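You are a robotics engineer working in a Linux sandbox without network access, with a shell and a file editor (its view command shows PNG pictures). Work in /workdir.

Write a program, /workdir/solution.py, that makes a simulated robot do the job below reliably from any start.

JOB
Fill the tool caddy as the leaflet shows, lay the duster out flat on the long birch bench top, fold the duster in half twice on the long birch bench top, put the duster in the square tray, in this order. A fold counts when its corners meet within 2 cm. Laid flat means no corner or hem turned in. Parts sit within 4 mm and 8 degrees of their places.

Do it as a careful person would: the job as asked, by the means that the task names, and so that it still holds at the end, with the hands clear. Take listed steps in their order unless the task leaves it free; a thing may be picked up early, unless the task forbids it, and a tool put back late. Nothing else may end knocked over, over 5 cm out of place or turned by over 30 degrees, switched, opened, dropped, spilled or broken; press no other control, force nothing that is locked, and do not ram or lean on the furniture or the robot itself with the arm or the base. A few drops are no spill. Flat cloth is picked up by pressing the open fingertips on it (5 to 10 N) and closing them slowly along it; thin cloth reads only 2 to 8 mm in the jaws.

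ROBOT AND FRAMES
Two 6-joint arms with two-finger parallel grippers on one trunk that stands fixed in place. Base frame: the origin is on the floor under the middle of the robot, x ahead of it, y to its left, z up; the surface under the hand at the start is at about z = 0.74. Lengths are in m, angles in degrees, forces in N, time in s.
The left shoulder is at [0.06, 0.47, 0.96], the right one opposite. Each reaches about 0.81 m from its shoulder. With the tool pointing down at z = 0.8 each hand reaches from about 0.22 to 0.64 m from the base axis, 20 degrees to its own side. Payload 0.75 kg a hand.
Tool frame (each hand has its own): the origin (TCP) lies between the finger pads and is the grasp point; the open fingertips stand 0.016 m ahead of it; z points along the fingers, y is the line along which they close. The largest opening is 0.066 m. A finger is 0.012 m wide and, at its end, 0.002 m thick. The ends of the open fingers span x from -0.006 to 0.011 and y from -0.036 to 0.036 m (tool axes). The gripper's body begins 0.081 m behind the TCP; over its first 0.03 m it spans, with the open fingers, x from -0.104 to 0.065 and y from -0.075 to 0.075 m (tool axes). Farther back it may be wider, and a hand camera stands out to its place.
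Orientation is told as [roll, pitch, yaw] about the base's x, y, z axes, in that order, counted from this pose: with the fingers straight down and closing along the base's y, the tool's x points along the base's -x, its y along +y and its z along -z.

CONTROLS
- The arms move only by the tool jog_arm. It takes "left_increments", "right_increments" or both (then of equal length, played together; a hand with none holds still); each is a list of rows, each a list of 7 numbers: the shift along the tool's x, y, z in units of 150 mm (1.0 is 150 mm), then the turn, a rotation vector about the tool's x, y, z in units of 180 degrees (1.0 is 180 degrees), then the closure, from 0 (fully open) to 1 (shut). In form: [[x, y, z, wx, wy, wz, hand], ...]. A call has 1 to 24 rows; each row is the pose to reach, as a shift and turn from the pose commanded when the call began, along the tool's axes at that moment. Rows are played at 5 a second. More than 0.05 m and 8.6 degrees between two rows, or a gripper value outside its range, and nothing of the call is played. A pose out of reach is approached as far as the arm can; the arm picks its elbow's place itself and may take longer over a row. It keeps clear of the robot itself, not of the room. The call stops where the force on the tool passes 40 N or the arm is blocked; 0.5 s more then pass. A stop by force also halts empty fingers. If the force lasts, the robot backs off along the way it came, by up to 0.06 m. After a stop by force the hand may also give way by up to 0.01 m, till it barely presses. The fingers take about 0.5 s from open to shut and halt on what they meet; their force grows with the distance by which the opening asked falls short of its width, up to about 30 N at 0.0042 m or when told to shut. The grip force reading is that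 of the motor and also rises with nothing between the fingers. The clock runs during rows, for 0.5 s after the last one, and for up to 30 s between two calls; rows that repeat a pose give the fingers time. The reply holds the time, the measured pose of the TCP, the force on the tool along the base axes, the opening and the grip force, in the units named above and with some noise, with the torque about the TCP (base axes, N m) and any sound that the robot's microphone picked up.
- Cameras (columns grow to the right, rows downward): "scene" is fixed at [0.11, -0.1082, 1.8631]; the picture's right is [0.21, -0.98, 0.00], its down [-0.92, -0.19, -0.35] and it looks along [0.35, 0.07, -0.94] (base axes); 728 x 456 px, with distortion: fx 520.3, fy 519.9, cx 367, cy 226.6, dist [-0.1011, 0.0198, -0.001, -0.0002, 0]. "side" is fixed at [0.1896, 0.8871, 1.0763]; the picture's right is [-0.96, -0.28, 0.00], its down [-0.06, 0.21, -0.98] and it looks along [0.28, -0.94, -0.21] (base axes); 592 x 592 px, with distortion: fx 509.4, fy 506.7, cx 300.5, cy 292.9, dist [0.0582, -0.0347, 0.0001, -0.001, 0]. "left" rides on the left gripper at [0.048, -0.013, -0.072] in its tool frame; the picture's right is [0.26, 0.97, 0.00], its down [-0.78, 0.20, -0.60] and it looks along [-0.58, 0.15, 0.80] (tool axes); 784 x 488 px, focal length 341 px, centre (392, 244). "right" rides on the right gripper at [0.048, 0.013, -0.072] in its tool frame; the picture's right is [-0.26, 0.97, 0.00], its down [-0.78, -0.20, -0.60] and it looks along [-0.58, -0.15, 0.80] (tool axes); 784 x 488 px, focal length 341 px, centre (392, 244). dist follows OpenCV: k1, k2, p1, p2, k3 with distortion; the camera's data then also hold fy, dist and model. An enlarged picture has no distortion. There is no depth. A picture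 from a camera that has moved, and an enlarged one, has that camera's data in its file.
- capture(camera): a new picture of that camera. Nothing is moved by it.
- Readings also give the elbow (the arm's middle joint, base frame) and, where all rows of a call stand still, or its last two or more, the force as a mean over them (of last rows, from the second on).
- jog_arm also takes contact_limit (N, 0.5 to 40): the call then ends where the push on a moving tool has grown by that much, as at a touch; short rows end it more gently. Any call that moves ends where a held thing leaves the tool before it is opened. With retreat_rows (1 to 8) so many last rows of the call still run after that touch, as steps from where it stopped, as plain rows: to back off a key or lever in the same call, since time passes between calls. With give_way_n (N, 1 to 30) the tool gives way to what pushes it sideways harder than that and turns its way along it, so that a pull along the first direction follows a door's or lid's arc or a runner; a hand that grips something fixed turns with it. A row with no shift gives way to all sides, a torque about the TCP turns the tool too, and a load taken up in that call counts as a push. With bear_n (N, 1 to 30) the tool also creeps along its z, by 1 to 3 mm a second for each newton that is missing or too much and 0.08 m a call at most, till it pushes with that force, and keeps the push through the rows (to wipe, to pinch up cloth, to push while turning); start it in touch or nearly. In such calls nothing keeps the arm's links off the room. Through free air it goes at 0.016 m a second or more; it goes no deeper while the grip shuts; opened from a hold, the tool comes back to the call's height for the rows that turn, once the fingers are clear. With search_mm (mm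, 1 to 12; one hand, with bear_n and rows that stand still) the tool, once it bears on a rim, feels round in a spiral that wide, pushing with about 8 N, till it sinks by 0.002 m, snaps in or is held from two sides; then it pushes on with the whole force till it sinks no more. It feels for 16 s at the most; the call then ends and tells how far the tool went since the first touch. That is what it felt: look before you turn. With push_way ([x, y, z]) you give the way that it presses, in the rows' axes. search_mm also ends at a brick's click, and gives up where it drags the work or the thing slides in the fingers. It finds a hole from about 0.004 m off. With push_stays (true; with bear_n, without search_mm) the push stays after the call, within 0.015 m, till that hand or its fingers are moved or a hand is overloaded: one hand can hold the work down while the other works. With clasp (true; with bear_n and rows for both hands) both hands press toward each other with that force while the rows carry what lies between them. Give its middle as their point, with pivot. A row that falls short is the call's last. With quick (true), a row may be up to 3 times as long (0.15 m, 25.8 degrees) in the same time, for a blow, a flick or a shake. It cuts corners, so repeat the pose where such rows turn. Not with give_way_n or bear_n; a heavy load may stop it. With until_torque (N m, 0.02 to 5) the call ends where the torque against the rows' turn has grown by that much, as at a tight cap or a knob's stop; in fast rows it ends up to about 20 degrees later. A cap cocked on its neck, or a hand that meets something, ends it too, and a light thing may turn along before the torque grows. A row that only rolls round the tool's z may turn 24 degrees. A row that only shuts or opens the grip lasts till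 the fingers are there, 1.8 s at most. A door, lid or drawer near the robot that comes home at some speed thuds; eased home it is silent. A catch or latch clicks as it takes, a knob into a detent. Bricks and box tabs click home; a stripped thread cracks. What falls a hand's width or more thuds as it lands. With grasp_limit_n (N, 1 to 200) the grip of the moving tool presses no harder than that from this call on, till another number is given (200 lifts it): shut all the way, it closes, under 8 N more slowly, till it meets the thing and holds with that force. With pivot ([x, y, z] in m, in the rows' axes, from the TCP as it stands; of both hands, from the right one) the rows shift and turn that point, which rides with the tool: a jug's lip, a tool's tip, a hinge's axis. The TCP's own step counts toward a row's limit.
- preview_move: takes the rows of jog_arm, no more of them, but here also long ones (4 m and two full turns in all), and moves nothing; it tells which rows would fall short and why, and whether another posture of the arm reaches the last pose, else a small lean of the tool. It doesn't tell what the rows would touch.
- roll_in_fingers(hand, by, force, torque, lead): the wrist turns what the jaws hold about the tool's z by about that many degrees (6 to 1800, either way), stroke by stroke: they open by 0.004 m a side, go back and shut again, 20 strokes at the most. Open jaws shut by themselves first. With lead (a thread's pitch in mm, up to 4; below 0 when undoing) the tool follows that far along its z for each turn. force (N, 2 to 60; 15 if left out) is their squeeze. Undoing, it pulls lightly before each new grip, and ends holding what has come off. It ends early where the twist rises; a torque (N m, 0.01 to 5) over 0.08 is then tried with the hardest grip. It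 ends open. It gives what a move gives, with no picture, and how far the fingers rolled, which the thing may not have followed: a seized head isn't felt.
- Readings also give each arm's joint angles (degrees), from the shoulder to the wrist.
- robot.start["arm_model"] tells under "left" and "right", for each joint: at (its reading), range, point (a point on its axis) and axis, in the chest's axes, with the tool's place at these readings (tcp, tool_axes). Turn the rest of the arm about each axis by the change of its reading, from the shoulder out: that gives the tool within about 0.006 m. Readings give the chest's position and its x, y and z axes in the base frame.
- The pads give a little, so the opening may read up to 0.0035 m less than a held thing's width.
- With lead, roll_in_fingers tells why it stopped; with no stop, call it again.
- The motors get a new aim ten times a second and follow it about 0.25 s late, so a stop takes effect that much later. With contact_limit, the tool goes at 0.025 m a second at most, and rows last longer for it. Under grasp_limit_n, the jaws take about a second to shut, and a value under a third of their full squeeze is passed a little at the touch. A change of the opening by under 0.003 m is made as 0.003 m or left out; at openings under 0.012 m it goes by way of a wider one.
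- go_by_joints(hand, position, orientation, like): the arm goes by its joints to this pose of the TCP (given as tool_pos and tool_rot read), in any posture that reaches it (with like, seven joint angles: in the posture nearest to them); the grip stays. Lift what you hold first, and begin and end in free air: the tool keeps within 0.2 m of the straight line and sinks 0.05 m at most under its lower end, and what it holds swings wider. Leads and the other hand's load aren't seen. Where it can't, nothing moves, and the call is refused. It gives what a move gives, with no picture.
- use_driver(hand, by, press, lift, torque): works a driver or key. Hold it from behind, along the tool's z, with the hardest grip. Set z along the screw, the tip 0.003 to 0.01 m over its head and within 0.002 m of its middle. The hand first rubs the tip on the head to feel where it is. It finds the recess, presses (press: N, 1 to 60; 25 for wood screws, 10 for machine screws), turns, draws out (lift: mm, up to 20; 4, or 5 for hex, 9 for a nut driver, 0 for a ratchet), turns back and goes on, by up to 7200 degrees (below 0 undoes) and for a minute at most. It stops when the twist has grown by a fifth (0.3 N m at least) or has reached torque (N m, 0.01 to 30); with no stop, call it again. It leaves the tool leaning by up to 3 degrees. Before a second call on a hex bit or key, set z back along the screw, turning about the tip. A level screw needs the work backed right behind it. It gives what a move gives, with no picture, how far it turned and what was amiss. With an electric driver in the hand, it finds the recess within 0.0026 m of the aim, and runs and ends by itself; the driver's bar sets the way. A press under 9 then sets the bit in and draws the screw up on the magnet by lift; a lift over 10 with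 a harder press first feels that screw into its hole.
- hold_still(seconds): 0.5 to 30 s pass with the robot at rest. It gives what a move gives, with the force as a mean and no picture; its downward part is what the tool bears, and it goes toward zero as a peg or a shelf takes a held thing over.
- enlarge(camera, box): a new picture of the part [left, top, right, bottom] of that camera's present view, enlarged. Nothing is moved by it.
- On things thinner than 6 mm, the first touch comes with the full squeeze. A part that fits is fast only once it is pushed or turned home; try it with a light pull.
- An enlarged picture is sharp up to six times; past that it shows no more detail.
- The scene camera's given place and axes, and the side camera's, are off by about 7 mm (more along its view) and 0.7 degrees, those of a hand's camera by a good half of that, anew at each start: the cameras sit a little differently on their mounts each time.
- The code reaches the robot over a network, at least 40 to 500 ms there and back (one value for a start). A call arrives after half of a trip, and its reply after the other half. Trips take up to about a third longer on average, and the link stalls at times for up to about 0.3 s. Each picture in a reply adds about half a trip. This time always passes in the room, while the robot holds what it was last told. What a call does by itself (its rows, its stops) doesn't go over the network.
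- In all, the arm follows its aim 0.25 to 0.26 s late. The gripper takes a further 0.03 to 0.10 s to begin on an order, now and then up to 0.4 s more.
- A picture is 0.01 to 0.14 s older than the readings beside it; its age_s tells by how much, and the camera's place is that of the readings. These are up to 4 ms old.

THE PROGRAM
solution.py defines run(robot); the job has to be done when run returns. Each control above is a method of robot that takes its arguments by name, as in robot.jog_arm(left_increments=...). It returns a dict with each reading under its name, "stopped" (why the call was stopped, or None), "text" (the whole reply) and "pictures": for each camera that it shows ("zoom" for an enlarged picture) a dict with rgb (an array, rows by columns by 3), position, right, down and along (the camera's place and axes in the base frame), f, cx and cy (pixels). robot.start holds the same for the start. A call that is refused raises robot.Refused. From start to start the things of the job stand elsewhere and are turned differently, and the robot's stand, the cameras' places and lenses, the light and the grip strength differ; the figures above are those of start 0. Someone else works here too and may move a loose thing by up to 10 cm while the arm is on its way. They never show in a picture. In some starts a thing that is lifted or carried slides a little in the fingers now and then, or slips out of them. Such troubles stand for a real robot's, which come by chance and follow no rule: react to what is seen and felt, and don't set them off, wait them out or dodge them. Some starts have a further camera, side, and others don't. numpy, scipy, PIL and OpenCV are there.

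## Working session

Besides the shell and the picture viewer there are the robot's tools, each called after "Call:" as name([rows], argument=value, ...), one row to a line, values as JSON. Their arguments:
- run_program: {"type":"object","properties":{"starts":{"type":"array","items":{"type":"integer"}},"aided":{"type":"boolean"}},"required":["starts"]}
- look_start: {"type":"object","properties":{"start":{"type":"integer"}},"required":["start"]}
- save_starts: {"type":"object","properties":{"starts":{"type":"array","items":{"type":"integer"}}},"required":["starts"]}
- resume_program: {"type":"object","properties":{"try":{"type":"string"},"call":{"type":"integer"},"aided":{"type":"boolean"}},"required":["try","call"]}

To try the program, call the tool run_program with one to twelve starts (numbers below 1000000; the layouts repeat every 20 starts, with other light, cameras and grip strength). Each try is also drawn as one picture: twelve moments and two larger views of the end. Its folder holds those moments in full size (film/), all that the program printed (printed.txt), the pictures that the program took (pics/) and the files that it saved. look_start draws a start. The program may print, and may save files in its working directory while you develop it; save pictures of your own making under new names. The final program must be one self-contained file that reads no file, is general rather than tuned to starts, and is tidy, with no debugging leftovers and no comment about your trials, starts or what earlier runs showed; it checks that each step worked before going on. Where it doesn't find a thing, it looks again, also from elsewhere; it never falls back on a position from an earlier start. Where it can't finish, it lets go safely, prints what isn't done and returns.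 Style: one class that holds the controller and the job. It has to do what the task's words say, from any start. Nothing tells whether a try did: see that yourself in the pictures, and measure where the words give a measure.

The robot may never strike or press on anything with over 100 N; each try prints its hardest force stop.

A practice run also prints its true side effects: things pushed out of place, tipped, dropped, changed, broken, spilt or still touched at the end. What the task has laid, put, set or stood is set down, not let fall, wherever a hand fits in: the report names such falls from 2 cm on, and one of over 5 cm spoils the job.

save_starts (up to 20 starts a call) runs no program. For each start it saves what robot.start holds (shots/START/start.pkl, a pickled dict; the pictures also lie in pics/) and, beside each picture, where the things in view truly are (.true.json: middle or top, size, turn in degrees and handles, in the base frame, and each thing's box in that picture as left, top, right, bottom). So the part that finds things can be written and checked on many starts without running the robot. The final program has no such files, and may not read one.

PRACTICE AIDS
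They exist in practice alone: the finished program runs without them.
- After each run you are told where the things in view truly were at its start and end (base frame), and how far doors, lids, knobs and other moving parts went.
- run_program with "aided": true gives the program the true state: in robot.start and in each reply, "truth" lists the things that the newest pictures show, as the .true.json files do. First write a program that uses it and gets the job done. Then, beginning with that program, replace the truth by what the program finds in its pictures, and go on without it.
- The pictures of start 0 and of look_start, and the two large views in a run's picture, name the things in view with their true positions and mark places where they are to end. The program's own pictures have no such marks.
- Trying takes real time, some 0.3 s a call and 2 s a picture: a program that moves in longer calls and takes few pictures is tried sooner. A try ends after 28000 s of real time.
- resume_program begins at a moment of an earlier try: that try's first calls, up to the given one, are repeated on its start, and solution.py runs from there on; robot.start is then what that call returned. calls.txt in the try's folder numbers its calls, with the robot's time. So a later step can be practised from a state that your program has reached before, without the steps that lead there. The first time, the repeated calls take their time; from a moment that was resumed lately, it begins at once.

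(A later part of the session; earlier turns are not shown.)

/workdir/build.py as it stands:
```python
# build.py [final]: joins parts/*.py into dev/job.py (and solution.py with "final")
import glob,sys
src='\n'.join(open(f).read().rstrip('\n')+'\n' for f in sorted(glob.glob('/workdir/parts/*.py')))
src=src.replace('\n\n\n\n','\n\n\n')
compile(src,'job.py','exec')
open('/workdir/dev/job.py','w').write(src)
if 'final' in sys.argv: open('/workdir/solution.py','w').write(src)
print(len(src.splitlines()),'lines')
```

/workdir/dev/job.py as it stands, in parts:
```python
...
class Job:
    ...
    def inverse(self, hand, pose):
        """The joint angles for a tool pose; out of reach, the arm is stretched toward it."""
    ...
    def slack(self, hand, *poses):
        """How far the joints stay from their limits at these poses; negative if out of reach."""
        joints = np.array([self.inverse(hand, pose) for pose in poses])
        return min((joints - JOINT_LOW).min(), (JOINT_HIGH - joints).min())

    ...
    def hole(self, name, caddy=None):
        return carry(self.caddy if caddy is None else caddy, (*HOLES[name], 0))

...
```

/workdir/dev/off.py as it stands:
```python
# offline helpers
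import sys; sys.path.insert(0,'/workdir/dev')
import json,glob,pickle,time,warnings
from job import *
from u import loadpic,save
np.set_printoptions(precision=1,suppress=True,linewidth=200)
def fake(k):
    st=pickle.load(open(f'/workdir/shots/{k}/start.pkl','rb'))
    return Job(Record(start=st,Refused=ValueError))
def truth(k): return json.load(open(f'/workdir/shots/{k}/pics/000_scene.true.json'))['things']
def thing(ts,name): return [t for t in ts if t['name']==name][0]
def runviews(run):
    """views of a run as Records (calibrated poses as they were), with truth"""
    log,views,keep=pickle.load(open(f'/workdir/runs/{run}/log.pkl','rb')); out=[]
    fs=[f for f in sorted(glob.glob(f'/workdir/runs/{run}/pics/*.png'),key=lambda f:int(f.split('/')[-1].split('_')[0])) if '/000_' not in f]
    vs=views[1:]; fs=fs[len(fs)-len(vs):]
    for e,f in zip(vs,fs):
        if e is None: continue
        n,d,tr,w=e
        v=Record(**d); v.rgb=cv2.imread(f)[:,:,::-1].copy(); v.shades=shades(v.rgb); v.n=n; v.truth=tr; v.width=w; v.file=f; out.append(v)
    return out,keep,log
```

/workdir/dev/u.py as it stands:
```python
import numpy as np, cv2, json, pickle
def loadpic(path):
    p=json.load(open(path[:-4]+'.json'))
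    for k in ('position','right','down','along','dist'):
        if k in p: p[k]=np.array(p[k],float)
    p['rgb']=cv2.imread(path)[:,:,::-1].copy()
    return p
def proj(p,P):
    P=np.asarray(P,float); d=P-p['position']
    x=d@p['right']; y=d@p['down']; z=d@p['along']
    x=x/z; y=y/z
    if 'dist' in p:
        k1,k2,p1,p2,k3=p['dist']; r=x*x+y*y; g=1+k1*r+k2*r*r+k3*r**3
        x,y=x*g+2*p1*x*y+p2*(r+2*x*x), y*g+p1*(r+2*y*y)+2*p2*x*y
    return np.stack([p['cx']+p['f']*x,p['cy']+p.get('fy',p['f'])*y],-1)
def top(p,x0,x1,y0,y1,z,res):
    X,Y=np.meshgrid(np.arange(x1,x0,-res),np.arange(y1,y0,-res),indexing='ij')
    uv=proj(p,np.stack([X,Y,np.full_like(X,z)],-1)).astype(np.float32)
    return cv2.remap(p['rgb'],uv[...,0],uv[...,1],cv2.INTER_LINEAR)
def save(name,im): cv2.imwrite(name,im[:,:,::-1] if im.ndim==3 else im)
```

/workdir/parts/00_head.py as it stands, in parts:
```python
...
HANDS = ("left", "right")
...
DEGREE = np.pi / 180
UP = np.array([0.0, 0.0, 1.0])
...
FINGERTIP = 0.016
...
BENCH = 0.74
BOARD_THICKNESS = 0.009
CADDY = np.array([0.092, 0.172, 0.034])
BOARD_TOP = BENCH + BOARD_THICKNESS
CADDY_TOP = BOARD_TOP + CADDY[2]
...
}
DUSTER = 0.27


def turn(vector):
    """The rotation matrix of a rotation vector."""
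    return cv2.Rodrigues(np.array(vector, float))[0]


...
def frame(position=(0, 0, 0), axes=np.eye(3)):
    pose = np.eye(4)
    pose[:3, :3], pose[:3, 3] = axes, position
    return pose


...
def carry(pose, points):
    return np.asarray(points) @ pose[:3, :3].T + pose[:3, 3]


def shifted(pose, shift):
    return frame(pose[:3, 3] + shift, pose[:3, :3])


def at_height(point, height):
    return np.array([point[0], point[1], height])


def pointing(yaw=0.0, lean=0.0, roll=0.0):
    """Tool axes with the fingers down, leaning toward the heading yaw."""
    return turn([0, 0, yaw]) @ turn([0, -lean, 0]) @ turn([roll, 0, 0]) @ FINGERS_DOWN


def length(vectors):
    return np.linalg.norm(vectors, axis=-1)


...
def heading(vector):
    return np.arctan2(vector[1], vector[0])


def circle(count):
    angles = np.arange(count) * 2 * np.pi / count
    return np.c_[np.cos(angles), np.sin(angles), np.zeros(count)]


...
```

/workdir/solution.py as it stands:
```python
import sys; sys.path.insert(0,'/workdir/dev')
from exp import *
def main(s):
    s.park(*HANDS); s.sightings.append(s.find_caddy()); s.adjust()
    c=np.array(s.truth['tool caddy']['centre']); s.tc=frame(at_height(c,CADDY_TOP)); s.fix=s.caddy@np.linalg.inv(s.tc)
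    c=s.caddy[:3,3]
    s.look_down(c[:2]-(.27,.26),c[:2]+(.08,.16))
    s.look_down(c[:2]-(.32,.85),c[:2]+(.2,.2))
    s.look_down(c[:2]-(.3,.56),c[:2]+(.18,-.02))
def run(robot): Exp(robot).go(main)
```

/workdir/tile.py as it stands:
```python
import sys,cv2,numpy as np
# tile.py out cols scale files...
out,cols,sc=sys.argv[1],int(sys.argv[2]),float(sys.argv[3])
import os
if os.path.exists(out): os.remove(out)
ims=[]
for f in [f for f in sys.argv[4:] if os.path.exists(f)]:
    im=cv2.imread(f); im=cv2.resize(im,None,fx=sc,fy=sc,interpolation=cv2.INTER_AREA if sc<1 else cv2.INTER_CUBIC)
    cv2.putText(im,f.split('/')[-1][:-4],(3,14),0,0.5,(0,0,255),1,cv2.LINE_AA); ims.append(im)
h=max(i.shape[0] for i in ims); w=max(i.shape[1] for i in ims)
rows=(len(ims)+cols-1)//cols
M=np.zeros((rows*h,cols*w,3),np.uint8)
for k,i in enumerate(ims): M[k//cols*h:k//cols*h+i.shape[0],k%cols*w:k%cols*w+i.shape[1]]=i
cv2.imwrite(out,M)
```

Call:
run_program(starts=[20,21,22,23,24,25,26,27,28,29,30,31], aided=true)

```text
start 20: the program ran to its end; ended at 6 s after 6 calls; force stops 0; side effects: none; picture: runs/013_start20/film.png
truly, at the start (base frame, m): parts tube middle [0.394, 0.044, 0.783], turned 16.0 degrees; parts tube middle [0.456, 0.061, 0.783], turned 40.0 degrees; parts tube middle [0.456, 0.205, 0.783], turned 17.0 degrees; parts tube middle [0.387, 0.169, 0.783], turned -112.0 degrees; gear oil dropper middle [0.342, 0.16, 0.789], turned -168.0 degrees; round pin punch middle [0.43, 0.13, 0.791], turned -90.0 degrees; duster middle [0.494, -0.188, 0.756], its own corners [[0.578, -0.139, 0.741], [0.59, -0.223, 0.748], [0.405, -0.196, 0.741], [0.432, -0.128, 0.741]], 27% lying open; long birch bench top top [0.67, -0.16, 0.74], turned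 -90.0 degrees; square tray top [0.413, -0.469, 0.744], turned -93.0 degrees; caddy board middle [0.45, 0.13, 0.744], turned -90.0 degrees; tool caddy middle [0.535, 0.13, 0.766], turned -90.0 degrees
truly, at the end (base frame, m): parts tube middle [0.394, 0.044, 0.783], turned 16.0 degrees; parts tube middle [0.456, 0.061, 0.783], turned 40.0 degrees; parts tube middle [0.456, 0.205, 0.783], turned 17.0 degrees; parts tube middle [0.387, 0.169, 0.783], turned -112.0 degrees; gear oil dropper middle [0.342, 0.16, 0.789], turned -168.0 degrees; round pin punch middle [0.43, 0.13, 0.791], turned -90.0 degrees; duster middle [0.494, -0.188, 0.756], its own corners [[0.578, -0.139, 0.741], [0.59, -0.223, 0.748], [0.405, -0.196, 0.741], [0.432, -0.128, 0.741]], 27% lying open; long birch bench top top [0.67, -0.16, 0.74], turned -90.0 degrees; square tray top [0.413, -0.469, 0.744], turned -93.0 degrees

start 21: the program ran to its end; ended at 5 s after 6 calls; force stops 0; side effects: none; picture: runs/013_start21/film.png
truly, at the start (base frame, m): parts tube middle [0.434, 0.011, 0.783], turned -151.0 degrees; parts tube middle [0.343, -0.004, 0.783], turned -90.0 degrees; parts tube middle [0.396, 0.151, 0.783], turned -112.0 degrees; parts tube middle [0.347, 0.077, 0.783], turned -90.0 degrees; gear oil dropper middle [0.441, 0.16, 0.789], turned -109.0 degrees; round pin punch middle [0.43, 0.08, 0.791], turned -90.0 degrees; duster middle [0.527, -0.224, 0.756], its own corners [[0.594, -0.164, 0.741], [0.623, -0.238, 0.744], [0.456, -0.224, 0.741], [0.489, -0.137, 0.741]], 26% lying open; long birch bench top top [0.67, -0.21, 0.74], turned -90.0 degrees; square tray top [0.396, -0.528, 0.744], turned -92.0 degrees; caddy board middle [0.45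, 0.08, 0.744], turned -90.0 degrees; tool caddy middle [0.535, 0.08, 0.766], turned -90.0 degrees
truly, at the end (base frame, m): parts tube middle [0.434, 0.011, 0.783], turned -151.0 degrees; parts tube middle [0.343, -0.004, 0.783], turned -90.0 degrees; parts tube middle [0.396, 0.151, 0.783], turned -112.0 degrees; parts tube middle [0.347, 0.077, 0.783], turned -90.0 degrees; gear oil dropper middle [0.441, 0.16, 0.789], turned -109.0 degrees; round pin punch middle [0.43, 0.08, 0.791], turned -90.0 degrees; duster middle [0.527, -0.224, 0.756], its own corners [[0.594, -0.164, 0.741], [0.623, -0.238, 0.744], [0.456, -0.224, 0.741], [0.489, -0.137, 0.741]], 26% lying open; long birch bench top top [0.67, -0.21, 0.74], turned -90.0 degrees; square tray top [0.396, -0.528, 0.744], turned -92.0 degrees

start 22: the program ran to its end; ended at 5 s after 6 calls; force stops 0; side effects: none; picture: runs/013_start22/film.png
truly, at the start (base frame, m): parts tube middle [0.402, 0.077, 0.783], turned -96.0 degrees; parts tube middle [0.425, -0.045, 0.754], turned 176.0 degrees; parts tube middle [0.346, 0.179, 0.783], turned -51.0 degrees; parts tube middle [0.319, 0.115, 0.783], turned -16.0 degrees; gear oil dropper middle [0.369, 0.024, 0.789], turned -145.0 degrees; round pin punch middle [0.38, 0.13, 0.791], turned -90.0 degrees; duster middle [0.437, -0.135, 0.757], its own corners [[0.537, -0.094, 0.741], [0.526, -0.177, 0.75], [0.338, -0.13, 0.742], [0.435, -0.047, 0.74]], 25% lying open; long birch bench top top [0.62, -0.16, 0.74], turned -90.0 degrees; square tray top [0.384, -0.455, 0.744], turned -87.0 degrees; caddy board middle [0.4, 0.13, 0.744], turned -90.0 degrees; tool caddy middle [0.485, 0.13, 0.766], turned -90.0 degrees
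truly, at the end (base frame, m): parts tube middle [0.402, 0.077, 0.783], turned -96.0 degrees; parts tube middle [0.425, -0.045, 0.754], turned 176.0 degrees; parts tube middle [0.346, 0.179, 0.783], turned -51.0 degrees; parts tube middle [0.319, 0.115, 0.783], turned -16.0 degrees; gear oil dropper middle [0.369, 0.024, 0.789], turned -145.0 degrees; round pin punch middle [0.38, 0.13, 0.791], turned -90.0 degrees; duster middle [0.437, -0.135, 0.757], its own corners [[0.537, -0.094, 0.741], [0.526, -0.177, 0.75], [0.338, -0.13, 0.742], [0.435, -0.047, 0.74]], 25% lying open; long birch bench top top [0.62, -0.16, 0.74], turned -90.0 degrees; square tray top [0.384, -0.455, 0.744], turned -87.0 degrees; caddy board middle [0.4, 0.13, 0.744], turned -90.0 degrees

start 23: the program ran to its end; ended at 6 s after 6 calls; force stops 0; side effects: none; picture: runs/013_start23/film.png
truly, at the start (base frame, m): parts tube middle [0.401, 0.04, 0.783], turned -117.0 degrees; parts tube middle [0.375, -0.025, 0.783], turned -70.0 degrees; parts tube middle [0.382, 0.166, 0.783], turned -61.0 degrees; parts tube middle [0.374, 0.11, 0.783], turned 51.0 degrees; gear oil dropper middle [0.438, 0.118, 0.789], turned 41.0 degrees; round pin punch middle [0.43, 0.08, 0.791], turned -90.0 degrees; duster middle [0.439, -0.237, 0.758], its own corners [[0.489, -0.17, 0.741], [0.534, -0.237, 0.744], [0.353, -0.282, 0.741], [0.368, -0.16, 0.751]], 29% lying open; long birch bench top top [0.67, -0.21, 0.74], turned -90.0 degrees; square tray top [0.427, -0.499, 0.744], turned -82.0 degrees; caddy board middle [0.45, 0.08, 0.744], turned -90.0 degrees; tool caddy middle [0.535, 0.08, 0.766], turned -90.0 degrees
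truly, at the end (base frame, m): parts tube middle [0.401, 0.04, 0.783], turned -117.0 degrees; parts tube middle [0.375, -0.025, 0.783], turned -70.0 degrees; parts tube middle [0.382, 0.166, 0.783], turned -61.0 degrees; parts tube middle [0.374, 0.11, 0.783], turned 51.0 degrees; gear oil dropper middle [0.438, 0.118, 0.789], turned 41.0 degrees; round pin punch middle [0.43, 0.08, 0.791], turned -90.0 degrees; duster middle [0.439, -0.237, 0.758], its own corners [[0.489, -0.17, 0.741], [0.534, -0.237, 0.744], [0.353, -0.282, 0.741], [0.368, -0.16, 0.751]], 29% lying open; long birch bench top top [0.67, -0.21, 0.74], turned -90.0 degrees; square tray top [0.427, -0.499, 0.744], turned -82.0 degrees

start 24: the program ran to its end; ended at 5 s after 6 calls; force stops 0; side effects: none; picture: runs/013_start24/film.png
truly, at the start (base frame, m): parts tube middle [0.405, 0.023, 0.783], turned -36.0 degrees; parts tube middle [0.351, 0.062, 0.783], turned 54.0 degrees; parts tube middle [0.3, 0.126, 0.783], turned -140.0 degrees; parts tube middle [0.406, 0.171, 0.783], turned -21.0 degrees; gear oil dropper middle [0.312, 0.194, 0.789], turned 117.0 degrees; round pin punch middle [0.38, 0.13, 0.791], turned -90.0 degrees; duster middle [0.465, -0.205, 0.756], its own corners [[0.542, -0.164, 0.741], [0.552, -0.248, 0.743], [0.378, -0.19, 0.741], [0.427, -0.111, 0.741]], 26% lying open; long birch bench top top [0.62, -0.16, 0.74], turned -90.0 degrees; square tray top [0.381, -0.457, 0.744], turned -95.0 degrees; caddy board middle [0.4, 0.13, 0.744], turned -90.0 degrees; tool caddy middle [0.485, 0.13, 0.766], turned -90.0 degrees
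truly, at the end (base frame, m): parts tube middle [0.405, 0.023, 0.783], turned -36.0 degrees; parts tube middle [0.351, 0.062, 0.783], turned 54.0 degrees; parts tube middle [0.3, 0.126, 0.783], turned -140.0 degrees; parts tube middle [0.406, 0.171, 0.783], turned -21.0 degrees; gear oil dropper middle [0.312, 0.194, 0.789], turned 117.0 degrees; round pin punch middle [0.38, 0.13, 0.791], turned -90.0 degrees; duster middle [0.465, -0.205, 0.756], its own corners [[0.542, -0.164, 0.741], [0.552, -0.248, 0.743], [0.378, -0.19, 0.741], [0.427, -0.111, 0.741]], 26% lying open; long birch bench top top [0.62, -0.16, 0.74], turned -90.0 degrees; square tray top [0.381, -0.457, 0.744], turned -95.0 degrees; caddy board middle [0.4, 0.13, 0.744], turned -90.0 degrees

start 25: the program ran to its end; ended at 5 s after 6 calls; force stops 0; side effects: none; picture: runs/013_start25/film.png
truly, at the start (base frame, m): parts tube middle [0.328, 0.06, 0.783], turned -164.0 degrees; parts tube middle [0.305, 0.149, 0.783], turned 73.0 degrees; parts tube middle [0.403, 0.177, 0.783], turned 77.0 degrees; parts tube middle [0.323, 0.103, 0.783], turned -95.0 degrees; gear oil dropper middle [0.295, 0.21, 0.789], turned -90.0 degrees; round pin punch middle [0.38, 0.13, 0.791], turned -90.0 degrees; duster middle [0.4, -0.104, 0.757], its own corners [[0.481, -0.07, 0.741], [0.482, -0.158, 0.746], [0.344, -0.078, 0.741], [0.351, -0.03, 0.747]], 25% lying open; long birch bench top top [0.62, -0.16, 0.74], turned -90.0 degrees; square tray top [0.387, -0.446, 0.744], turned -87.0 degrees; tool caddy middle [0.485, 0.13, 0.766], turned -90.0 degrees; caddy board middle [0.4, 0.13, 0.744], turned -90.0 degrees
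truly, at the end (base frame, m): parts tube middle [0.328, 0.06, 0.783], turned -164.0 degrees; parts tube middle [0.305, 0.149, 0.783], turned 73.0 degrees; parts tube middle [0.403, 0.177, 0.783], turned 77.0 degrees; parts tube middle [0.323, 0.103, 0.783], turned -95.0 degrees; gear oil dropper middle [0.295, 0.21, 0.789], turned -90.0 degrees; round pin punch middle [0.38, 0.13, 0.791], turned -90.0 degrees; duster middle [0.4, -0.104, 0.757], its own corners [[0.481, -0.07, 0.741], [0.482, -0.158, 0.746], [0.344, -0.078, 0.741], [0.351, -0.03, 0.747]], 25% lying open; long birch bench top top [0.62, -0.16, 0.74], turned -90.0 degrees; square tray top [0.387, -0.446, 0.744], turned -87.0 degrees; caddy board middle [0.4, 0.13, 0.744], turned -90.0 degrees

start 26: the program ran to its end; ended at 7 s after 6 calls; force stops 0; side effects: none; picture: runs/013_start26/film.png
truly, at the start (base frame, m): parts tube middle [0.314, 0.009, 0.783], turned -95.0 degrees; parts tube middle [0.426, -0.036, 0.753], turned 178.0 degrees; parts tube middle [0.378, 0.215, 0.783], turned -90.0 degrees; parts tube middle [0.367, 0.049, 0.783], turned -32.0 degrees; gear oil dropper middle [0.316, 0.17, 0.789], turned -140.0 degrees; round pin punch middle [0.38, 0.13, 0.791], turned -90.0 degrees; duster middle [0.41, -0.145, 0.757], its own corners [[0.466, -0.09, 0.741], [0.503, -0.16, 0.747], [0.332, -0.159, 0.741], [0.33, -0.105, 0.747]], 24% lying open; long birch bench top top [0.62, -0.16, 0.74], turned -90.0 degrees; square tray top [0.387, -0.447, 0.744], turned -95.0 degrees; caddy board middle [0.4, 0.13, 0.744], turned -90.0 degrees; tool caddy middle [0.485, 0.13, 0.766], turned -90.0 degrees
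truly, at the end (base frame, m): parts tube middle [0.314, 0.009, 0.783], turned -95.0 degrees; parts tube middle [0.426, -0.036, 0.753], turned 178.0 degrees; parts tube middle [0.378, 0.215, 0.783], turned -90.0 degrees; parts tube middle [0.367, 0.049, 0.783], turned -32.0 degrees; gear oil dropper middle [0.316, 0.17, 0.789], turned -140.0 degrees; round pin punch middle [0.38, 0.13, 0.791], turned -90.0 degrees; duster middle [0.41, -0.145, 0.757], its own corners [[0.466, -0.09, 0.741], [0.503, -0.16, 0.747], [0.332, -0.159, 0.741], [0.33, -0.105, 0.747]], 24% lying open; long birch bench top top [0.62, -0.16, 0.74], turned -90.0 degrees; square tray top [0.387, -0.447, 0.744], turned -95.0 degrees; caddy board middle [0.4, 0.13, 0.744], turned -90.0 degrees

start 27: the program ran to its end; ended at 7 s after 6 calls; force stops 0; side effects: none; picture: runs/013_start27/film.png
truly, at the start (base frame, m): parts tube middle [0.443, 0.181, 0.783], turned -153.0 degrees; parts tube middle [0.352, 0.246, 0.783], turned -158.0 degrees; parts tube middle [0.395, 0.219, 0.783], turned -91.0 degrees; parts tube middle [0.331, 0.319, 0.783], turned -7.0 degrees; gear oil dropper middle [0.426, 0.307, 0.789], turned 170.0 degrees; round pin punch middle [0.43, 0.23, 0.791], turned -90.0 degrees; duster middle [0.395, -0.046, 0.755], its own corners [[0.454, 0.007, 0.741], [0.491, -0.063, 0.749], [0.304, -0.065, 0.741], [0.346, 0.037, 0.741]], 27% lying open; long birch bench top top [0.67, -0.06, 0.74], turned -90.0 degrees; square tray top [0.403, -0.341, 0.744], turned -84.0 degrees; caddy board middle [0.45, 0.23, 0.744], turned -90.0 degrees; tool caddy middle [0.535, 0.23, 0.766], turned -90.0 degrees; square tray middle [0.403, -0.341, 0.752],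 turned -84.0 degrees
truly, at the end (base frame, m): parts tube middle [0.443, 0.181, 0.783], turned -153.0 degrees; parts tube middle [0.352, 0.246, 0.783], turned -158.0 degrees; parts tube middle [0.395, 0.219, 0.783], turned -91.0 degrees; parts tube middle [0.331, 0.319, 0.783], turned -7.0 degrees; gear oil dropper middle [0.426, 0.307, 0.789], turned 170.0 degrees; round pin punch middle [0.43, 0.23, 0.791], turned -90.0 degrees; duster middle [0.395, -0.046, 0.755], its own corners [[0.454, 0.007, 0.741], [0.491, -0.063, 0.749], [0.304, -0.065, 0.741], [0.346, 0.037, 0.741]], 27% lying open; long birch bench top top [0.67, -0.06, 0.74], turned -90.0 degrees; square tray top [0.403, -0.341, 0.744], turned -84.0 degrees; square tray middle [0.403, -0.341, 0.752], turned -84.0 degrees

start 28: the program ran to its end; ended at 6 s after 6 calls; force stops 0; side effects: none; picture: runs/013_start28/film.png
truly, at the start (base frame, m): parts tube middle [0.401, -0.006, 0.783], turned 45.0 degrees; parts tube middle [0.343, -0.087, 0.753], turned 0.0 degrees; parts tube middle [0.346, 0.003, 0.783], turned -117.0 degrees; parts tube middle [0.382, 0.097, 0.783], turned 54.0 degrees; gear oil dropper middle [0.375, 0.147, 0.789], turned 102.0 degrees; round pin punch middle [0.43, 0.08, 0.791], turned -90.0 degrees; duster middle [0.524, -0.227, 0.756], its own corners [[0.589, -0.19, 0.741], [0.619, -0.264, 0.745], [0.446, -0.213, 0.741], [0.498, -0.139, 0.741]], 25% lying open; long birch bench top top [0.67, -0.21, 0.74], turned -90.0 degrees; square tray top [0.413, -0.492, 0.744], turned -94.0 degrees; caddy board middle [0.45, 0.08, 0.744], turned -90.0 degrees; tool caddy middle [0.535, 0.08, 0.766], turned -90.0 degrees
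truly, at the end (base frame, m): parts tube middle [0.401, -0.006, 0.783], turned 45.0 degrees; parts tube middle [0.343, -0.087, 0.753], turned 0.0 degrees; parts tube middle [0.346, 0.003, 0.783], turned -117.0 degrees; parts tube middle [0.382, 0.097, 0.783], turned 54.0 degrees; gear oil dropper middle [0.375, 0.147, 0.789], turned 102.0 degrees; round pin punch middle [0.43, 0.08, 0.791], turned -90.0 degrees; duster middle [0.524, -0.227, 0.756], its own corners [[0.589, -0.19, 0.741], [0.619, -0.264, 0.745], [0.446, -0.213, 0.741], [0.498, -0.139, 0.741]], 25% lying open; long birch bench top top [0.67, -0.21, 0.74], turned -90.0 degrees; square tray top [0.413, -0.492, 0.744], turned -94.0 degrees

start 29: the program ran to its end; ended at 5 s after 6 calls; force stops 0; side effects: none; picture: runs/013_start29/film.png
truly, at the start (base frame, m): parts tube middle [0.403, 0.04, 0.783], turned 117.0 degrees; parts tube middle [0.352, -0.028, 0.783], turned 76.0 degrees; parts tube middle [0.428, 0.165, 0.783], turned -90.0 degrees; parts tube middle [0.362, 0.103, 0.783], turned -80.0 degrees; gear oil dropper middle [0.345, 0.16, 0.789], turned -90.0 degrees; round pin punch middle [0.43, 0.08, 0.791], turned -90.0 degrees; duster middle [0.467, -0.222, 0.756], its own corners [[0.545, -0.196, 0.741], [0.555, -0.277, 0.752], [0.388, -0.206, 0.741], [0.409, -0.164, 0.742]], 24% lying open; long birch bench top top [0.67, -0.21, 0.74], turned -90.0 degrees; square tray top [0.421, -0.509, 0.744], turned -84.0 degrees; tool caddy middle [0.535, 0.08, 0.766], turned -90.0 degrees; caddy board middle [0.45, 0.08, 0.744], turned -90.0 degrees
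truly, at the end (base frame, m): parts tube middle [0.403, 0.04, 0.783], turned 117.0 degrees; parts tube middle [0.352, -0.028, 0.783], turned 76.0 degrees; parts tube middle [0.428, 0.165, 0.783], turned -90.0 degrees; parts tube middle [0.362, 0.103, 0.783], turned -80.0 degrees; gear oil dropper middle [0.345, 0.16, 0.789], turned -90.0 degrees; round pin punch middle [0.43, 0.08, 0.791], turned -90.0 degrees; duster middle [0.467, -0.222, 0.756], its own corners [[0.545, -0.196, 0.741], [0.555, -0.277, 0.752], [0.388, -0.206, 0.741], [0.409, -0.164, 0.742]], 24% lying open; long birch bench top top [0.67, -0.21, 0.74], turned -90.0 degrees; square tray top [0.421, -0.509, 0.744], turned -84.0 degrees

start 30: the program ran to its end; ended at 5 s after 6 calls; force stops 0; side effects: none; picture: runs/013_start30/film.png
truly, at the start (base frame, m): parts tube middle [0.302, 0.053, 0.783], turned -60.0 degrees; parts tube middle [0.343, 0.169, 0.783], turned -16.0 degrees; parts tube middle [0.378, 0.215, 0.783], turned -90.0 degrees; parts tube middle [0.332, 0.115, 0.783], turned 150.0 degrees; gear oil dropper middle [0.408, 0.071, 0.789], turned -87.0 degrees; round pin punch middle [0.38, 0.13, 0.791], turned -90.0 degrees; duster middle [0.464, -0.131, 0.757], its own corners [[0.542, -0.101, 0.741], [0.552, -0.184, 0.753], [0.368, -0.106, 0.742], [0.437, -0.038, 0.741]], 25% lying open; long birch bench top top [0.62, -0.16, 0.74], turned -90.0 degrees; square tray top [0.379, -0.459, 0.744], turned -85.0 degrees; caddy board middle [0.4, 0.13, 0.744], turned -90.0 degrees; tool caddy middle [0.485, 0.13, 0.766], turned -90.0 degrees; square tray middle [0.379, -0.459, 0.752], turned -85.0 degrees
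truly, at the end (base frame, m): parts tube middle [0.302, 0.053, 0.783], turned -60.0 degrees; parts tube middle [0.343, 0.169, 0.783], turned -16.0 degrees; parts tube middle [0.378, 0.215, 0.783], turned -90.0 degrees; parts tube middle [0.332, 0.115, 0.783], turned 150.0 degrees; gear oil dropper middle [0.408, 0.071, 0.789], turned -87.0 degrees; round pin punch middle [0.38, 0.13, 0.791], turned -90.0 degrees; duster middle [0.464, -0.131, 0.757], its own corners [[0.542, -0.101, 0.741], [0.552, -0.184, 0.753], [0.368, -0.106, 0.742], [0.437, -0.038, 0.741]], 25% lying open; long birch bench top top [0.62, -0.16, 0.74], turned -90.0 degrees; square tray top [0.379, -0.459, 0.744], turned -85.0 degrees; caddy board middle [0.4, 0.13, 0.744], turned -90.0 degrees

start 31: the program ran to its end; ended at 6 s after 6 calls; force stops 0; side effects: none; picture: runs/013_start31/film.png
truly, at the start (base frame, m): parts tube middle [0.348, 0.016, 0.783], turned -157.0 degrees; parts tube middle [0.345, -0.04, 0.783], turned -42.0 degrees; parts tube middle [0.412, 0.039, 0.783], turned -115.0 degrees; parts tube middle [0.396, 0.119, 0.783], turned 161.0 degrees; gear oil dropper middle [0.342, 0.121, 0.789], turned -170.0 degrees; round pin punch middle [0.43, 0.08, 0.791], turned -90.0 degrees; duster middle [0.506, -0.161, 0.757], its own corners [[0.592, -0.12, 0.742], [0.601, -0.201, 0.748], [0.452, -0.119, 0.741], [0.499, -0.068, 0.741]], 24% lying open; long birch bench top top [0.67, -0.21, 0.74], turned -90.0 degrees; square tray top [0.42, -0.495, 0.744], turned -81.0 degrees; caddy board middle [0.45, 0.08, 0.744], turned -90.0 degrees; tool caddy middle [0.535, 0.08, 0.766], turned -90.0 degrees
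truly, at the end (base frame, m): parts tube middle [0.348, 0.016, 0.783], turned -157.0 degrees; parts tube middle [0.345, -0.04, 0.783], turned -42.0 degrees; parts tube middle [0.412, 0.039, 0.783], turned -115.0 degrees; parts tube middle [0.396, 0.119, 0.783], turned 161.0 degrees; gear oil dropper middle [0.342, 0.121, 0.789], turned -170.0 degrees; round pin punch middle [0.43, 0.08, 0.791], turned -90.0 degrees; duster middle [0.506, -0.161, 0.757], its own corners [[0.592, -0.12, 0.742], [0.601, -0.201, 0.748], [0.452, -0.119, 0.741], [0.499, -0.068, 0.741]], 24% lying open; long birch bench top top [0.67, -0.21, 0.74], turned -90.0 degrees; square tray top [0.42, -0.495, 0.744], turned -81.0 degrees
```

```bash
cd /workdir && ls runs/013_start20/pics; fs=""; for k in 20 21 22 23 25 27 28 31; do f=$(ls runs/013_start$k/pics/*zoom*.png | sort | sed -n 3p); cp $f v/p$k.png; fs="$fs v/p$k.png"; done; python -c "
import cv2
print([cv2.imread(f).shape for f in '$fs'.split()])"; python tile.py v/a.png 4 0.6 $fs
```

```text
000_left.json
000_left.png
000_right.json
000_right.png
000_scene.json
000_scene.png
000_side.json
000_side.png
002_zoom.json
002_zoom.png
003_zoom.json
003_zoom.png
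004_zoom.json
004_zoom.png
006_zoom.json
006_zoom.png
007_zoom.json
007_zoom.png
[(453, 728, 3), (453, 728, 3), (453, 728, 3), (453, 728, 3), (453, 728, 3), (453, 728, 3), (453, 728, 3), (453, 728, 3)]
```

View /workdir/v/a.png

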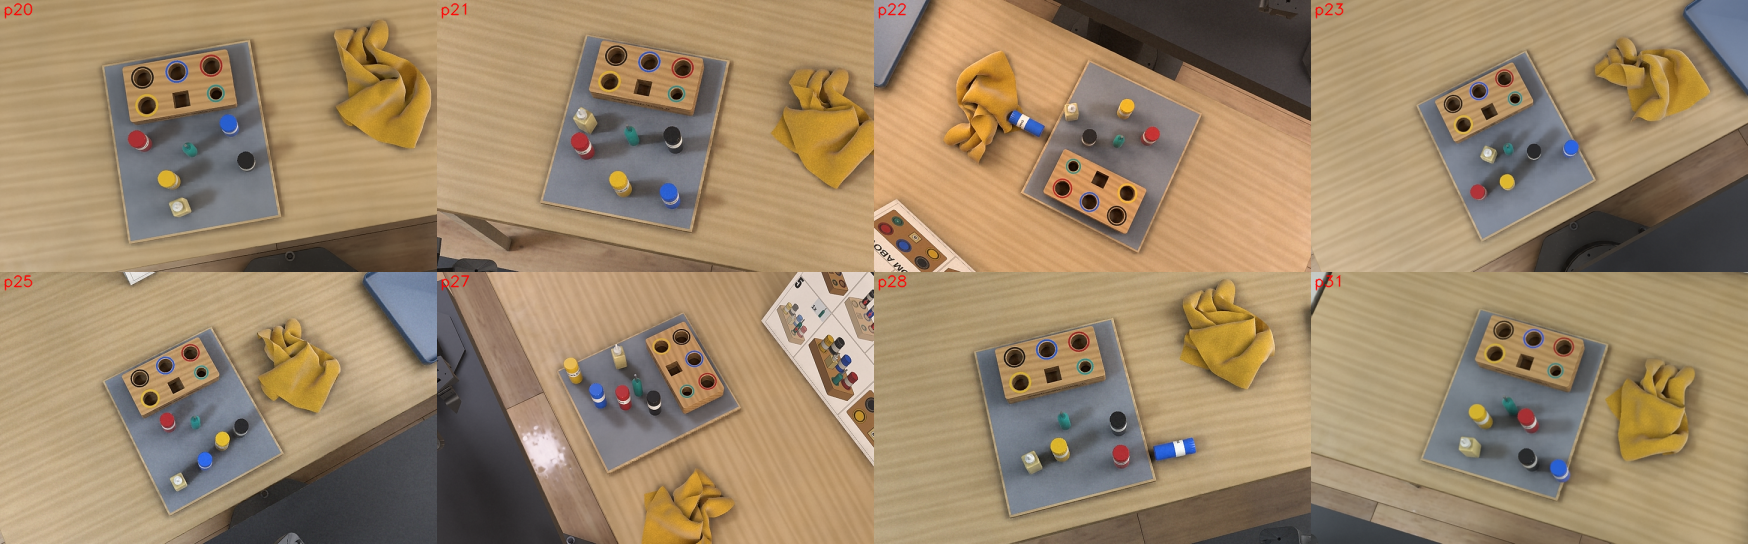

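```bash
cd /workdir && ls runs/002_start0/pics runs/003_start0/pics | head -60; ls pics | head
```

```text
runs/002_start0/pics:
000_left.json
000_left.png
000_right.json
000_right.png
000_scene.json
000_scene.png
000_side.json
000_side.png
002_scene.json
002_scene.png
003_zoom.json
003_zoom.png
004_zoom.json
004_zoom.png
005_zoom.json
005_zoom.png
006_zoom.json
006_zoom.png

runs/003_start0/pics:
000_left.json
000_left.png
000_right.json
000_right.png
000_scene.json
000_scene.png
000_side.json
000_side.png
007_left.json
007_left.png
009_left.json
009_left.png
011_left.json
011_left.png
017_left.json
017_left.png
019_left.json
019_left.png
022_left.json
022_left.png
027_left.json
027_left.png
030_left.json
030_left.png
032_left.json
032_left.png
038_left.json
038_left.png
040_left.json
040_left.png
043_left.json
043_left.png
049_left.json
049_left.png
051_left.json
051_left.png
058_right.json
058_right.png
060_right.json
```

```bash
cd /workdir && python tile.py v/a.png 2 1 runs/002_start0/pics/00[3-6]_zoom.png
```

```text
(no output)
```

View /workdir/v/a.png

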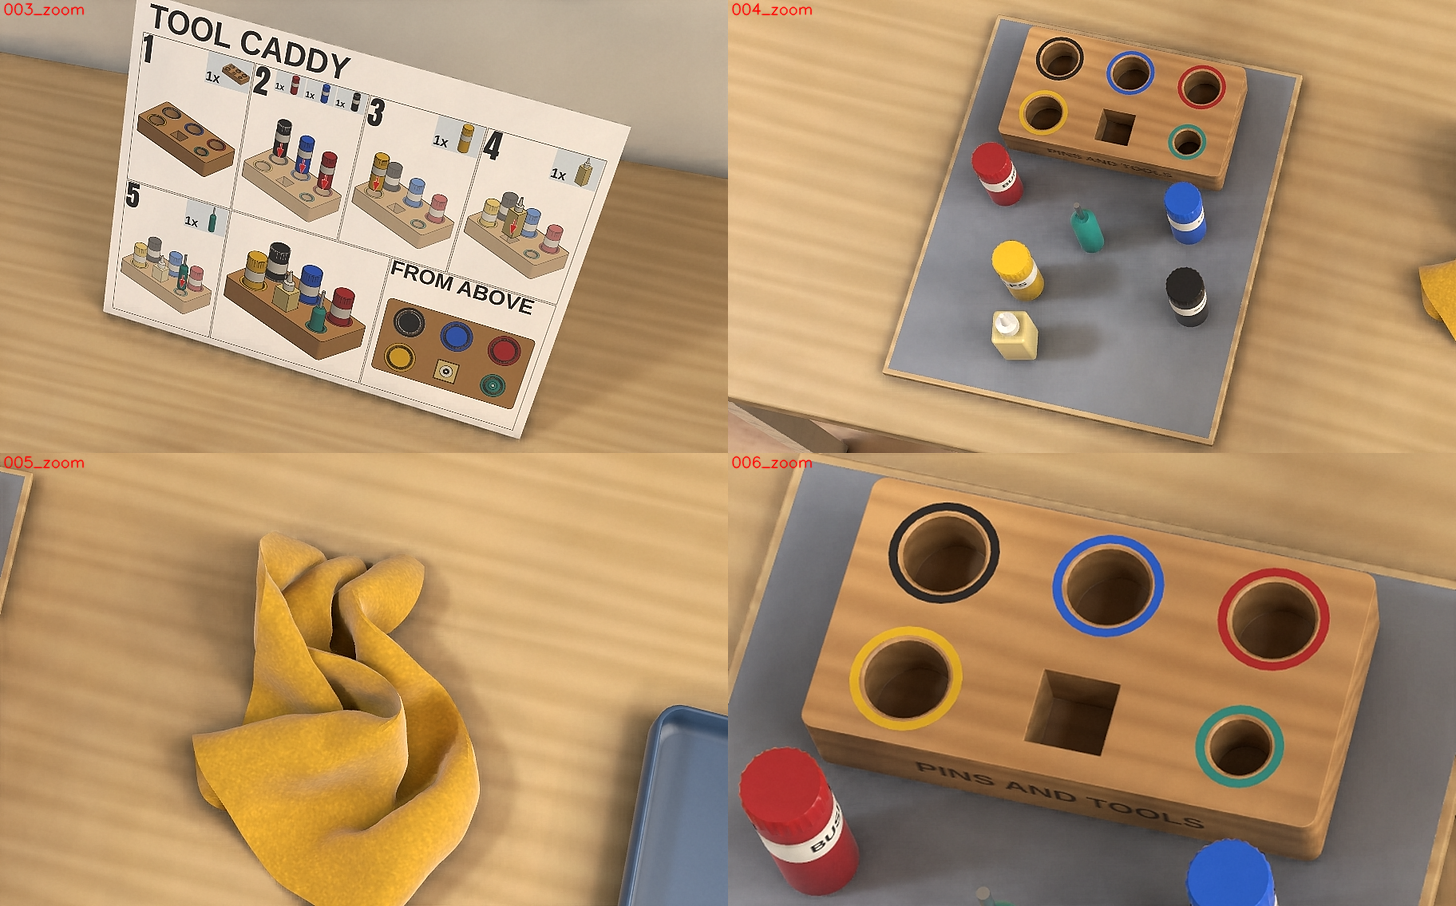

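```bash
cd /workdir && python - <<'E'
s=open('parts/00_head.py').read()
s=s.replace('''DUSTER = 0.27
''','''# The parts, in the leaflet's order, as stacks of (foot, top, half width, material).
PARTS = {colour + " tube": [(0, 0.036, 0.013, colour), (0.036, 0.053, 0.013, "white"),
                            (0.053, 0.056, 0.013, colour), (0.056, 0.068, 0.0135, colour)]
         for colour in ("red", "blue", "black", "yellow")}
PARTS["dropper"] = [(0, 0.054, 0.012, "cream"), (0.054, 0.064, 0.008, "white"),
                    (0.064, 0.08, 0.002, "white")]
PARTS["punch"] = [(0, 0.056, 0.009, "teal"), (0.056, 0.084, 0.0025, "steel")]
HOLE_DEPTH = 0.028
GRIP_HEIGHT = 0.053
DUSTER = 0.27
''')
s=s.replace('''BOARD_THICKNESS = 0.009
''','''BOARD = np.array([0.30, 0.25, 0.009])
''').replace('BENCH + BOARD_THICKNESS','BENCH + BOARD[2]')
s=s.replace('''def circle(count):''','''def spin(angle):
    return frame(axes=turn(angle * UP))


def circle(count):''')
open('parts/00_head.py','w').write(s)
E
cat > parts/40_caddy.py <<'E'

    # ---- Filling the caddy ----

    def floor(self, points):
        """The height of the board or the bench under points."""
        local = carry(np.linalg.inv(self.board), points)[..., :2]
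        return np.where((np.abs(local) < BOARD[:2] / 2).all(-1), BOARD_TOP, BENCH)

    def gripper(self, width):
        """Points on the outside of the gripper, in the tool's frame."""
        fingers = [(x, side * (width / 2 + out), FINGERTIP - back)
                   for back in np.linspace(0, 0.07, 9) for side in (-1, 1)
                   for x in np.linspace(-0.004 - 0.35 * back, 0.007 + 0.3 * back, 3)
                   for out in (0, 0.001 + 0.36 * back)]
        rail = product((-0.024, 0.034), np.linspace(-0.08, 0.08, 9), (-0.068, -0.1))
        camera = product((0.04, 0.07), (-0.027, 0, 0.027), (-0.066, -0.098))
        motor = product((-0.12, -0.09, -0.06), (-0.025, 0, 0.025), (-0.09, -0.14))
        wrist = [0.055 * spoke - back * UP for spoke in circle(8) for back in (0.15, 0.24)]
        return np.array([*fingers, *rail, *camera, *motor, *wrist])

    def clearance(self, points, name):
        """How far sets of points stay from all that stands on the bench but the named part."""
        local = carry(np.linalg.inv(self.caddy), points)
        gaps = [np.maximum((np.abs(local[..., :2]) - CADDY[:2] / 2).max(-1), local[..., 2] + 0.003),
                points[..., 2] - self.floor(points) + 0.006, 0.165 - local[..., 0],
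                np.maximum(points[..., 0] - 0.21, points[..., 2] - 0.85)]
        for other, pose in self.parts.items():
            if other != name:
                for foot, top, radius, material in PARTS[other]:
                    for middle in carry(pose, np.outer((foot, top), UP)):
                        peak = middle[2] + radius * length(pose[2, :2])
                        gaps.append(np.maximum(
                            length(points[..., :2] - middle[:2]) - radius * (1.35 if material == "cream" else 1),
                            points[..., 2] - peak))
        return np.min(gaps, axis=(0, -1))

    def best_stance(self, hand, name, poses, width):
        """Of some tool poses, the one that is most easily reached from above, and its cost."""
        easy = [(min(self.slack(hand, pose, shifted(pose, 0.07 * UP)), 0.25), pose) for pose in poses]
        easy = [(slack, pose) for slack, pose in easy if slack > 0.0]
        if not easy:
            return np.inf, None
        points = self.gripper(width)
        room = self.clearance(np.array([carry(pose, points) for _, pose in easy]), name)
        costs = [np.inf if gap < 0.001 else 4 * max(0.0, 1 - gap / 0.014) ** 2 + 2 * (1 - slack / 0.25) ** 2
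                 + 0.1 * self.inverse(hand, pose)[5] ** 2 for gap, (slack, pose) in zip(room, easy)]
        return min(costs), easy[np.argmin(costs)][1]

    def plan_transfer(self, name, goals, leans):
        """The best hand and grip for taking a part from where it is to one of some poses."""
        part, width = self.parts[name], 2 * PARTS[name][0][2]
        spins = [spin(angle * DEGREE) for angle in range(0, 360, 90 if name == "dropper" else 15)]
        lying = part[2, 2] < 0.7
        plans = []
        for hand, lean in product(HANDS, leans):
            grip = frame(GRIP_HEIGHT * UP, pointing(0, lean * DEGREE))
            if lying:
                spare = PARTS[name][0][2] - 0.006 - FINGERTIP * abs(np.sin(lean * DEGREE))
                grip = shifted(grip, [np.sign(lean) * min(0, spare), 0, -0.004])
            starts = [part @ turned @ grip for turned in ([spin(0), spin(np.pi)] if lying else spins)]
            cost, start = self.best_stance(hand, name, starts, width + 0.016)
            if cost < np.inf:
                ends = [goal @ turned @ grip for goal in goals for turned in spins]
                more, end = self.best_stance(hand, name, ends, width + 0.012)
                plans.append(Record(cost=cost + more + (abs(lean) - 10) ** 2 / 600, hand=hand,
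                                    grip=grip, start=start, end=end, width=width))
        return min((plan for plan in plans if plan.cost < np.inf), key=lambda plan: plan.cost, default=None)

    def seat(self, name):
        return shifted(frame(self.hole(name), self.caddy[:3, :3]), -HOLE_DEPTH * UP)
E
python build.py && cat > t3.py <<'E'
from off import *
COL=['black','blue','red','yellow']
def parts_of(ts):
    out={}; tubes=[t for t in ts if t['name']=='parts tube']
    for n,t in list(zip([c+' tube' for c in COL],tubes))+[('dropper',thing(ts,'gear oil dropper')),('punch',thing(ts,'round pin punch'))]:
        R=turn([0,0,np.radians(t['yaw'])])
        if t['tilt']>45: R=np.array([[0,1,0],[0,0,-1],[-1,0,0.]])
        out[n]=frame(np.array(t['centre'])-R[:,2]*t['size'][2]/2,R)
    return out
if __name__=='__main__':
  for k in range(20):
    j=fake(k); ts=truth(k)
    try: j.parts=parts_of(ts)
    except Exception as e: print(k,'missing'); continue
    if len(j.parts)<6: print(k,'few'); continue
    j.caddy=frame(at_height(thing(ts,'tool caddy')['centre'],CADDY_TOP)); j.board=shifted(j.caddy,[-.085,0,0]); o=[]; t=time.time()
    for n in PARTS:
        p=j.plan_transfer(n,[j.seat(n)],range(0,33,4))
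        if p is None:
            spots=[frame(at_height(q,j.floor(q))) for q in carry(j.board,[(x,y,0) for x in (-.12,-.08,-.04) for y in np.arange(-.26,.12,.05)])]
            p=j.plan_transfer(n,spots,[-65,-55,-45,45,55,65,75])
            if p is None: o.append('NONE'); continue
            o.append(f"<{p.hand[0]} {np.degrees(np.arcsin(p.grip[0,2])):.0f} {p.cost:.1f} y{np.degrees(heading(-p.end[:3,0])):.0f}>"); j.parts[n]=p.end@np.linalg.inv(p.grip)
            p=j.plan_transfer(n,[j.seat(n)],range(0,33,4))
            if p is None: o.append('NONE'); continue
        o.append(f"{p.hand[0]}{np.degrees(np.arcsin(p.grip[0,2])):.0f}/{p.cost:.1f}"); j.parts[n]=j.seat(n)
    print(k,*o,f'{time.time()-t:.1f}s')
E
PYTHONPATH=dev python t3.py
```

```text
778 linesTraceback (most recent call last):
  File "/workdir/t3.py", line 1, in <module>
    from off import *
  File "/workdir/dev/off.py", line 4, in <module>
    from job import *
  File "/workdir/dev/job.py", line 9, in <module>
    import cv2
ModuleNotFoundError: No module named 'cv2'
```

```bash
cd /workdir && echo $PYTHONPATH; sed -i '1i import sys; sys.path.insert(0,"/workdir/dev")' t3.py; python t3.py
```

```text
0 l20/0.8 l12/0.4 l8/0.2 l4/0.3 l8/0.3 l16/0.3 0.9s
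1 l32/1.7 l20/0.6 l12/0.3 l8/0.2 l16/0.4 l24/1.0 0.9s
2 l12/0.3 <r -45 3.2 y-0> l32/2.0 l8/0.2 l8/0.2 l8/0.2 l8/0.2 1.7s
3 l32/1.7 l24/0.6 l16/0.4 l8/0.2 l16/0.8 l24/1.0 0.8s
4 l12/0.3 l8/0.2 l8/0.2 l4/0.4 l8/0.3 l8/0.2 1.0s
5 l12/0.3 l8/0.2 l4/0.2 l8/0.2 l8/0.3 l8/0.2 1.0s
6 l12/0.3 <r -45 3.5 y-0> l32/2.0 l8/0.2 l8/0.2 l8/0.2 l8/0.2 1.6s
7 l12/0.4 l4/0.2 l4/0.2 l4/0.2 l8/0.2 l8/0.2 0.9s
8 l32/1.6 <r 55 5.0 y-15> l28/1.3 l12/0.3 l8/0.2 l16/0.5 l24/1.0 1.5s
9 l32/1.7 l24/0.6 l12/0.4 l8/0.2 l16/0.5 l24/1.0 0.9s
10 l12/0.4 l8/0.2 l8/0.2 l8/0.2 l8/0.3 l8/0.2 1.1s
11 l28/1.8 l20/0.7 l12/0.3 l8/0.2 l16/0.5 l24/1.0 0.8s
12 l12/0.4 l8/0.2 l8/0.2 l8/0.2 l4/0.3 l8/0.2 1.1s
13 l16/0.6 l8/0.2 l8/0.2 l8/0.2 l8/0.3 l8/0.2 0.9s
14 l4/0.2 l8/0.2 l8/0.2 l4/0.2 l4/0.4 l8/0.2 1.1s
15 l12/0.2 l4/0.2 l8/0.2 l8/0.2 l8/0.3 l8/0.2 1.0s
16 l12/0.4 l8/0.2 <r -45 4.8 y-0> l32/2.1 l8/0.2 l12/0.3 l8/0.2 1.6s
17 l12/0.3 l8/0.2 l8/0.2 l4/0.2 l16/0.5 l8/0.2 1.0s
18 l32/2.1 l20/0.7 l12/0.3 l8/0.2 l16/0.5 l24/1.0 0.8s
19 l12/0.3 l4/0.2 l8/0.2 l8/0.2 l8/0.2 l8/0.2 0.9s
```

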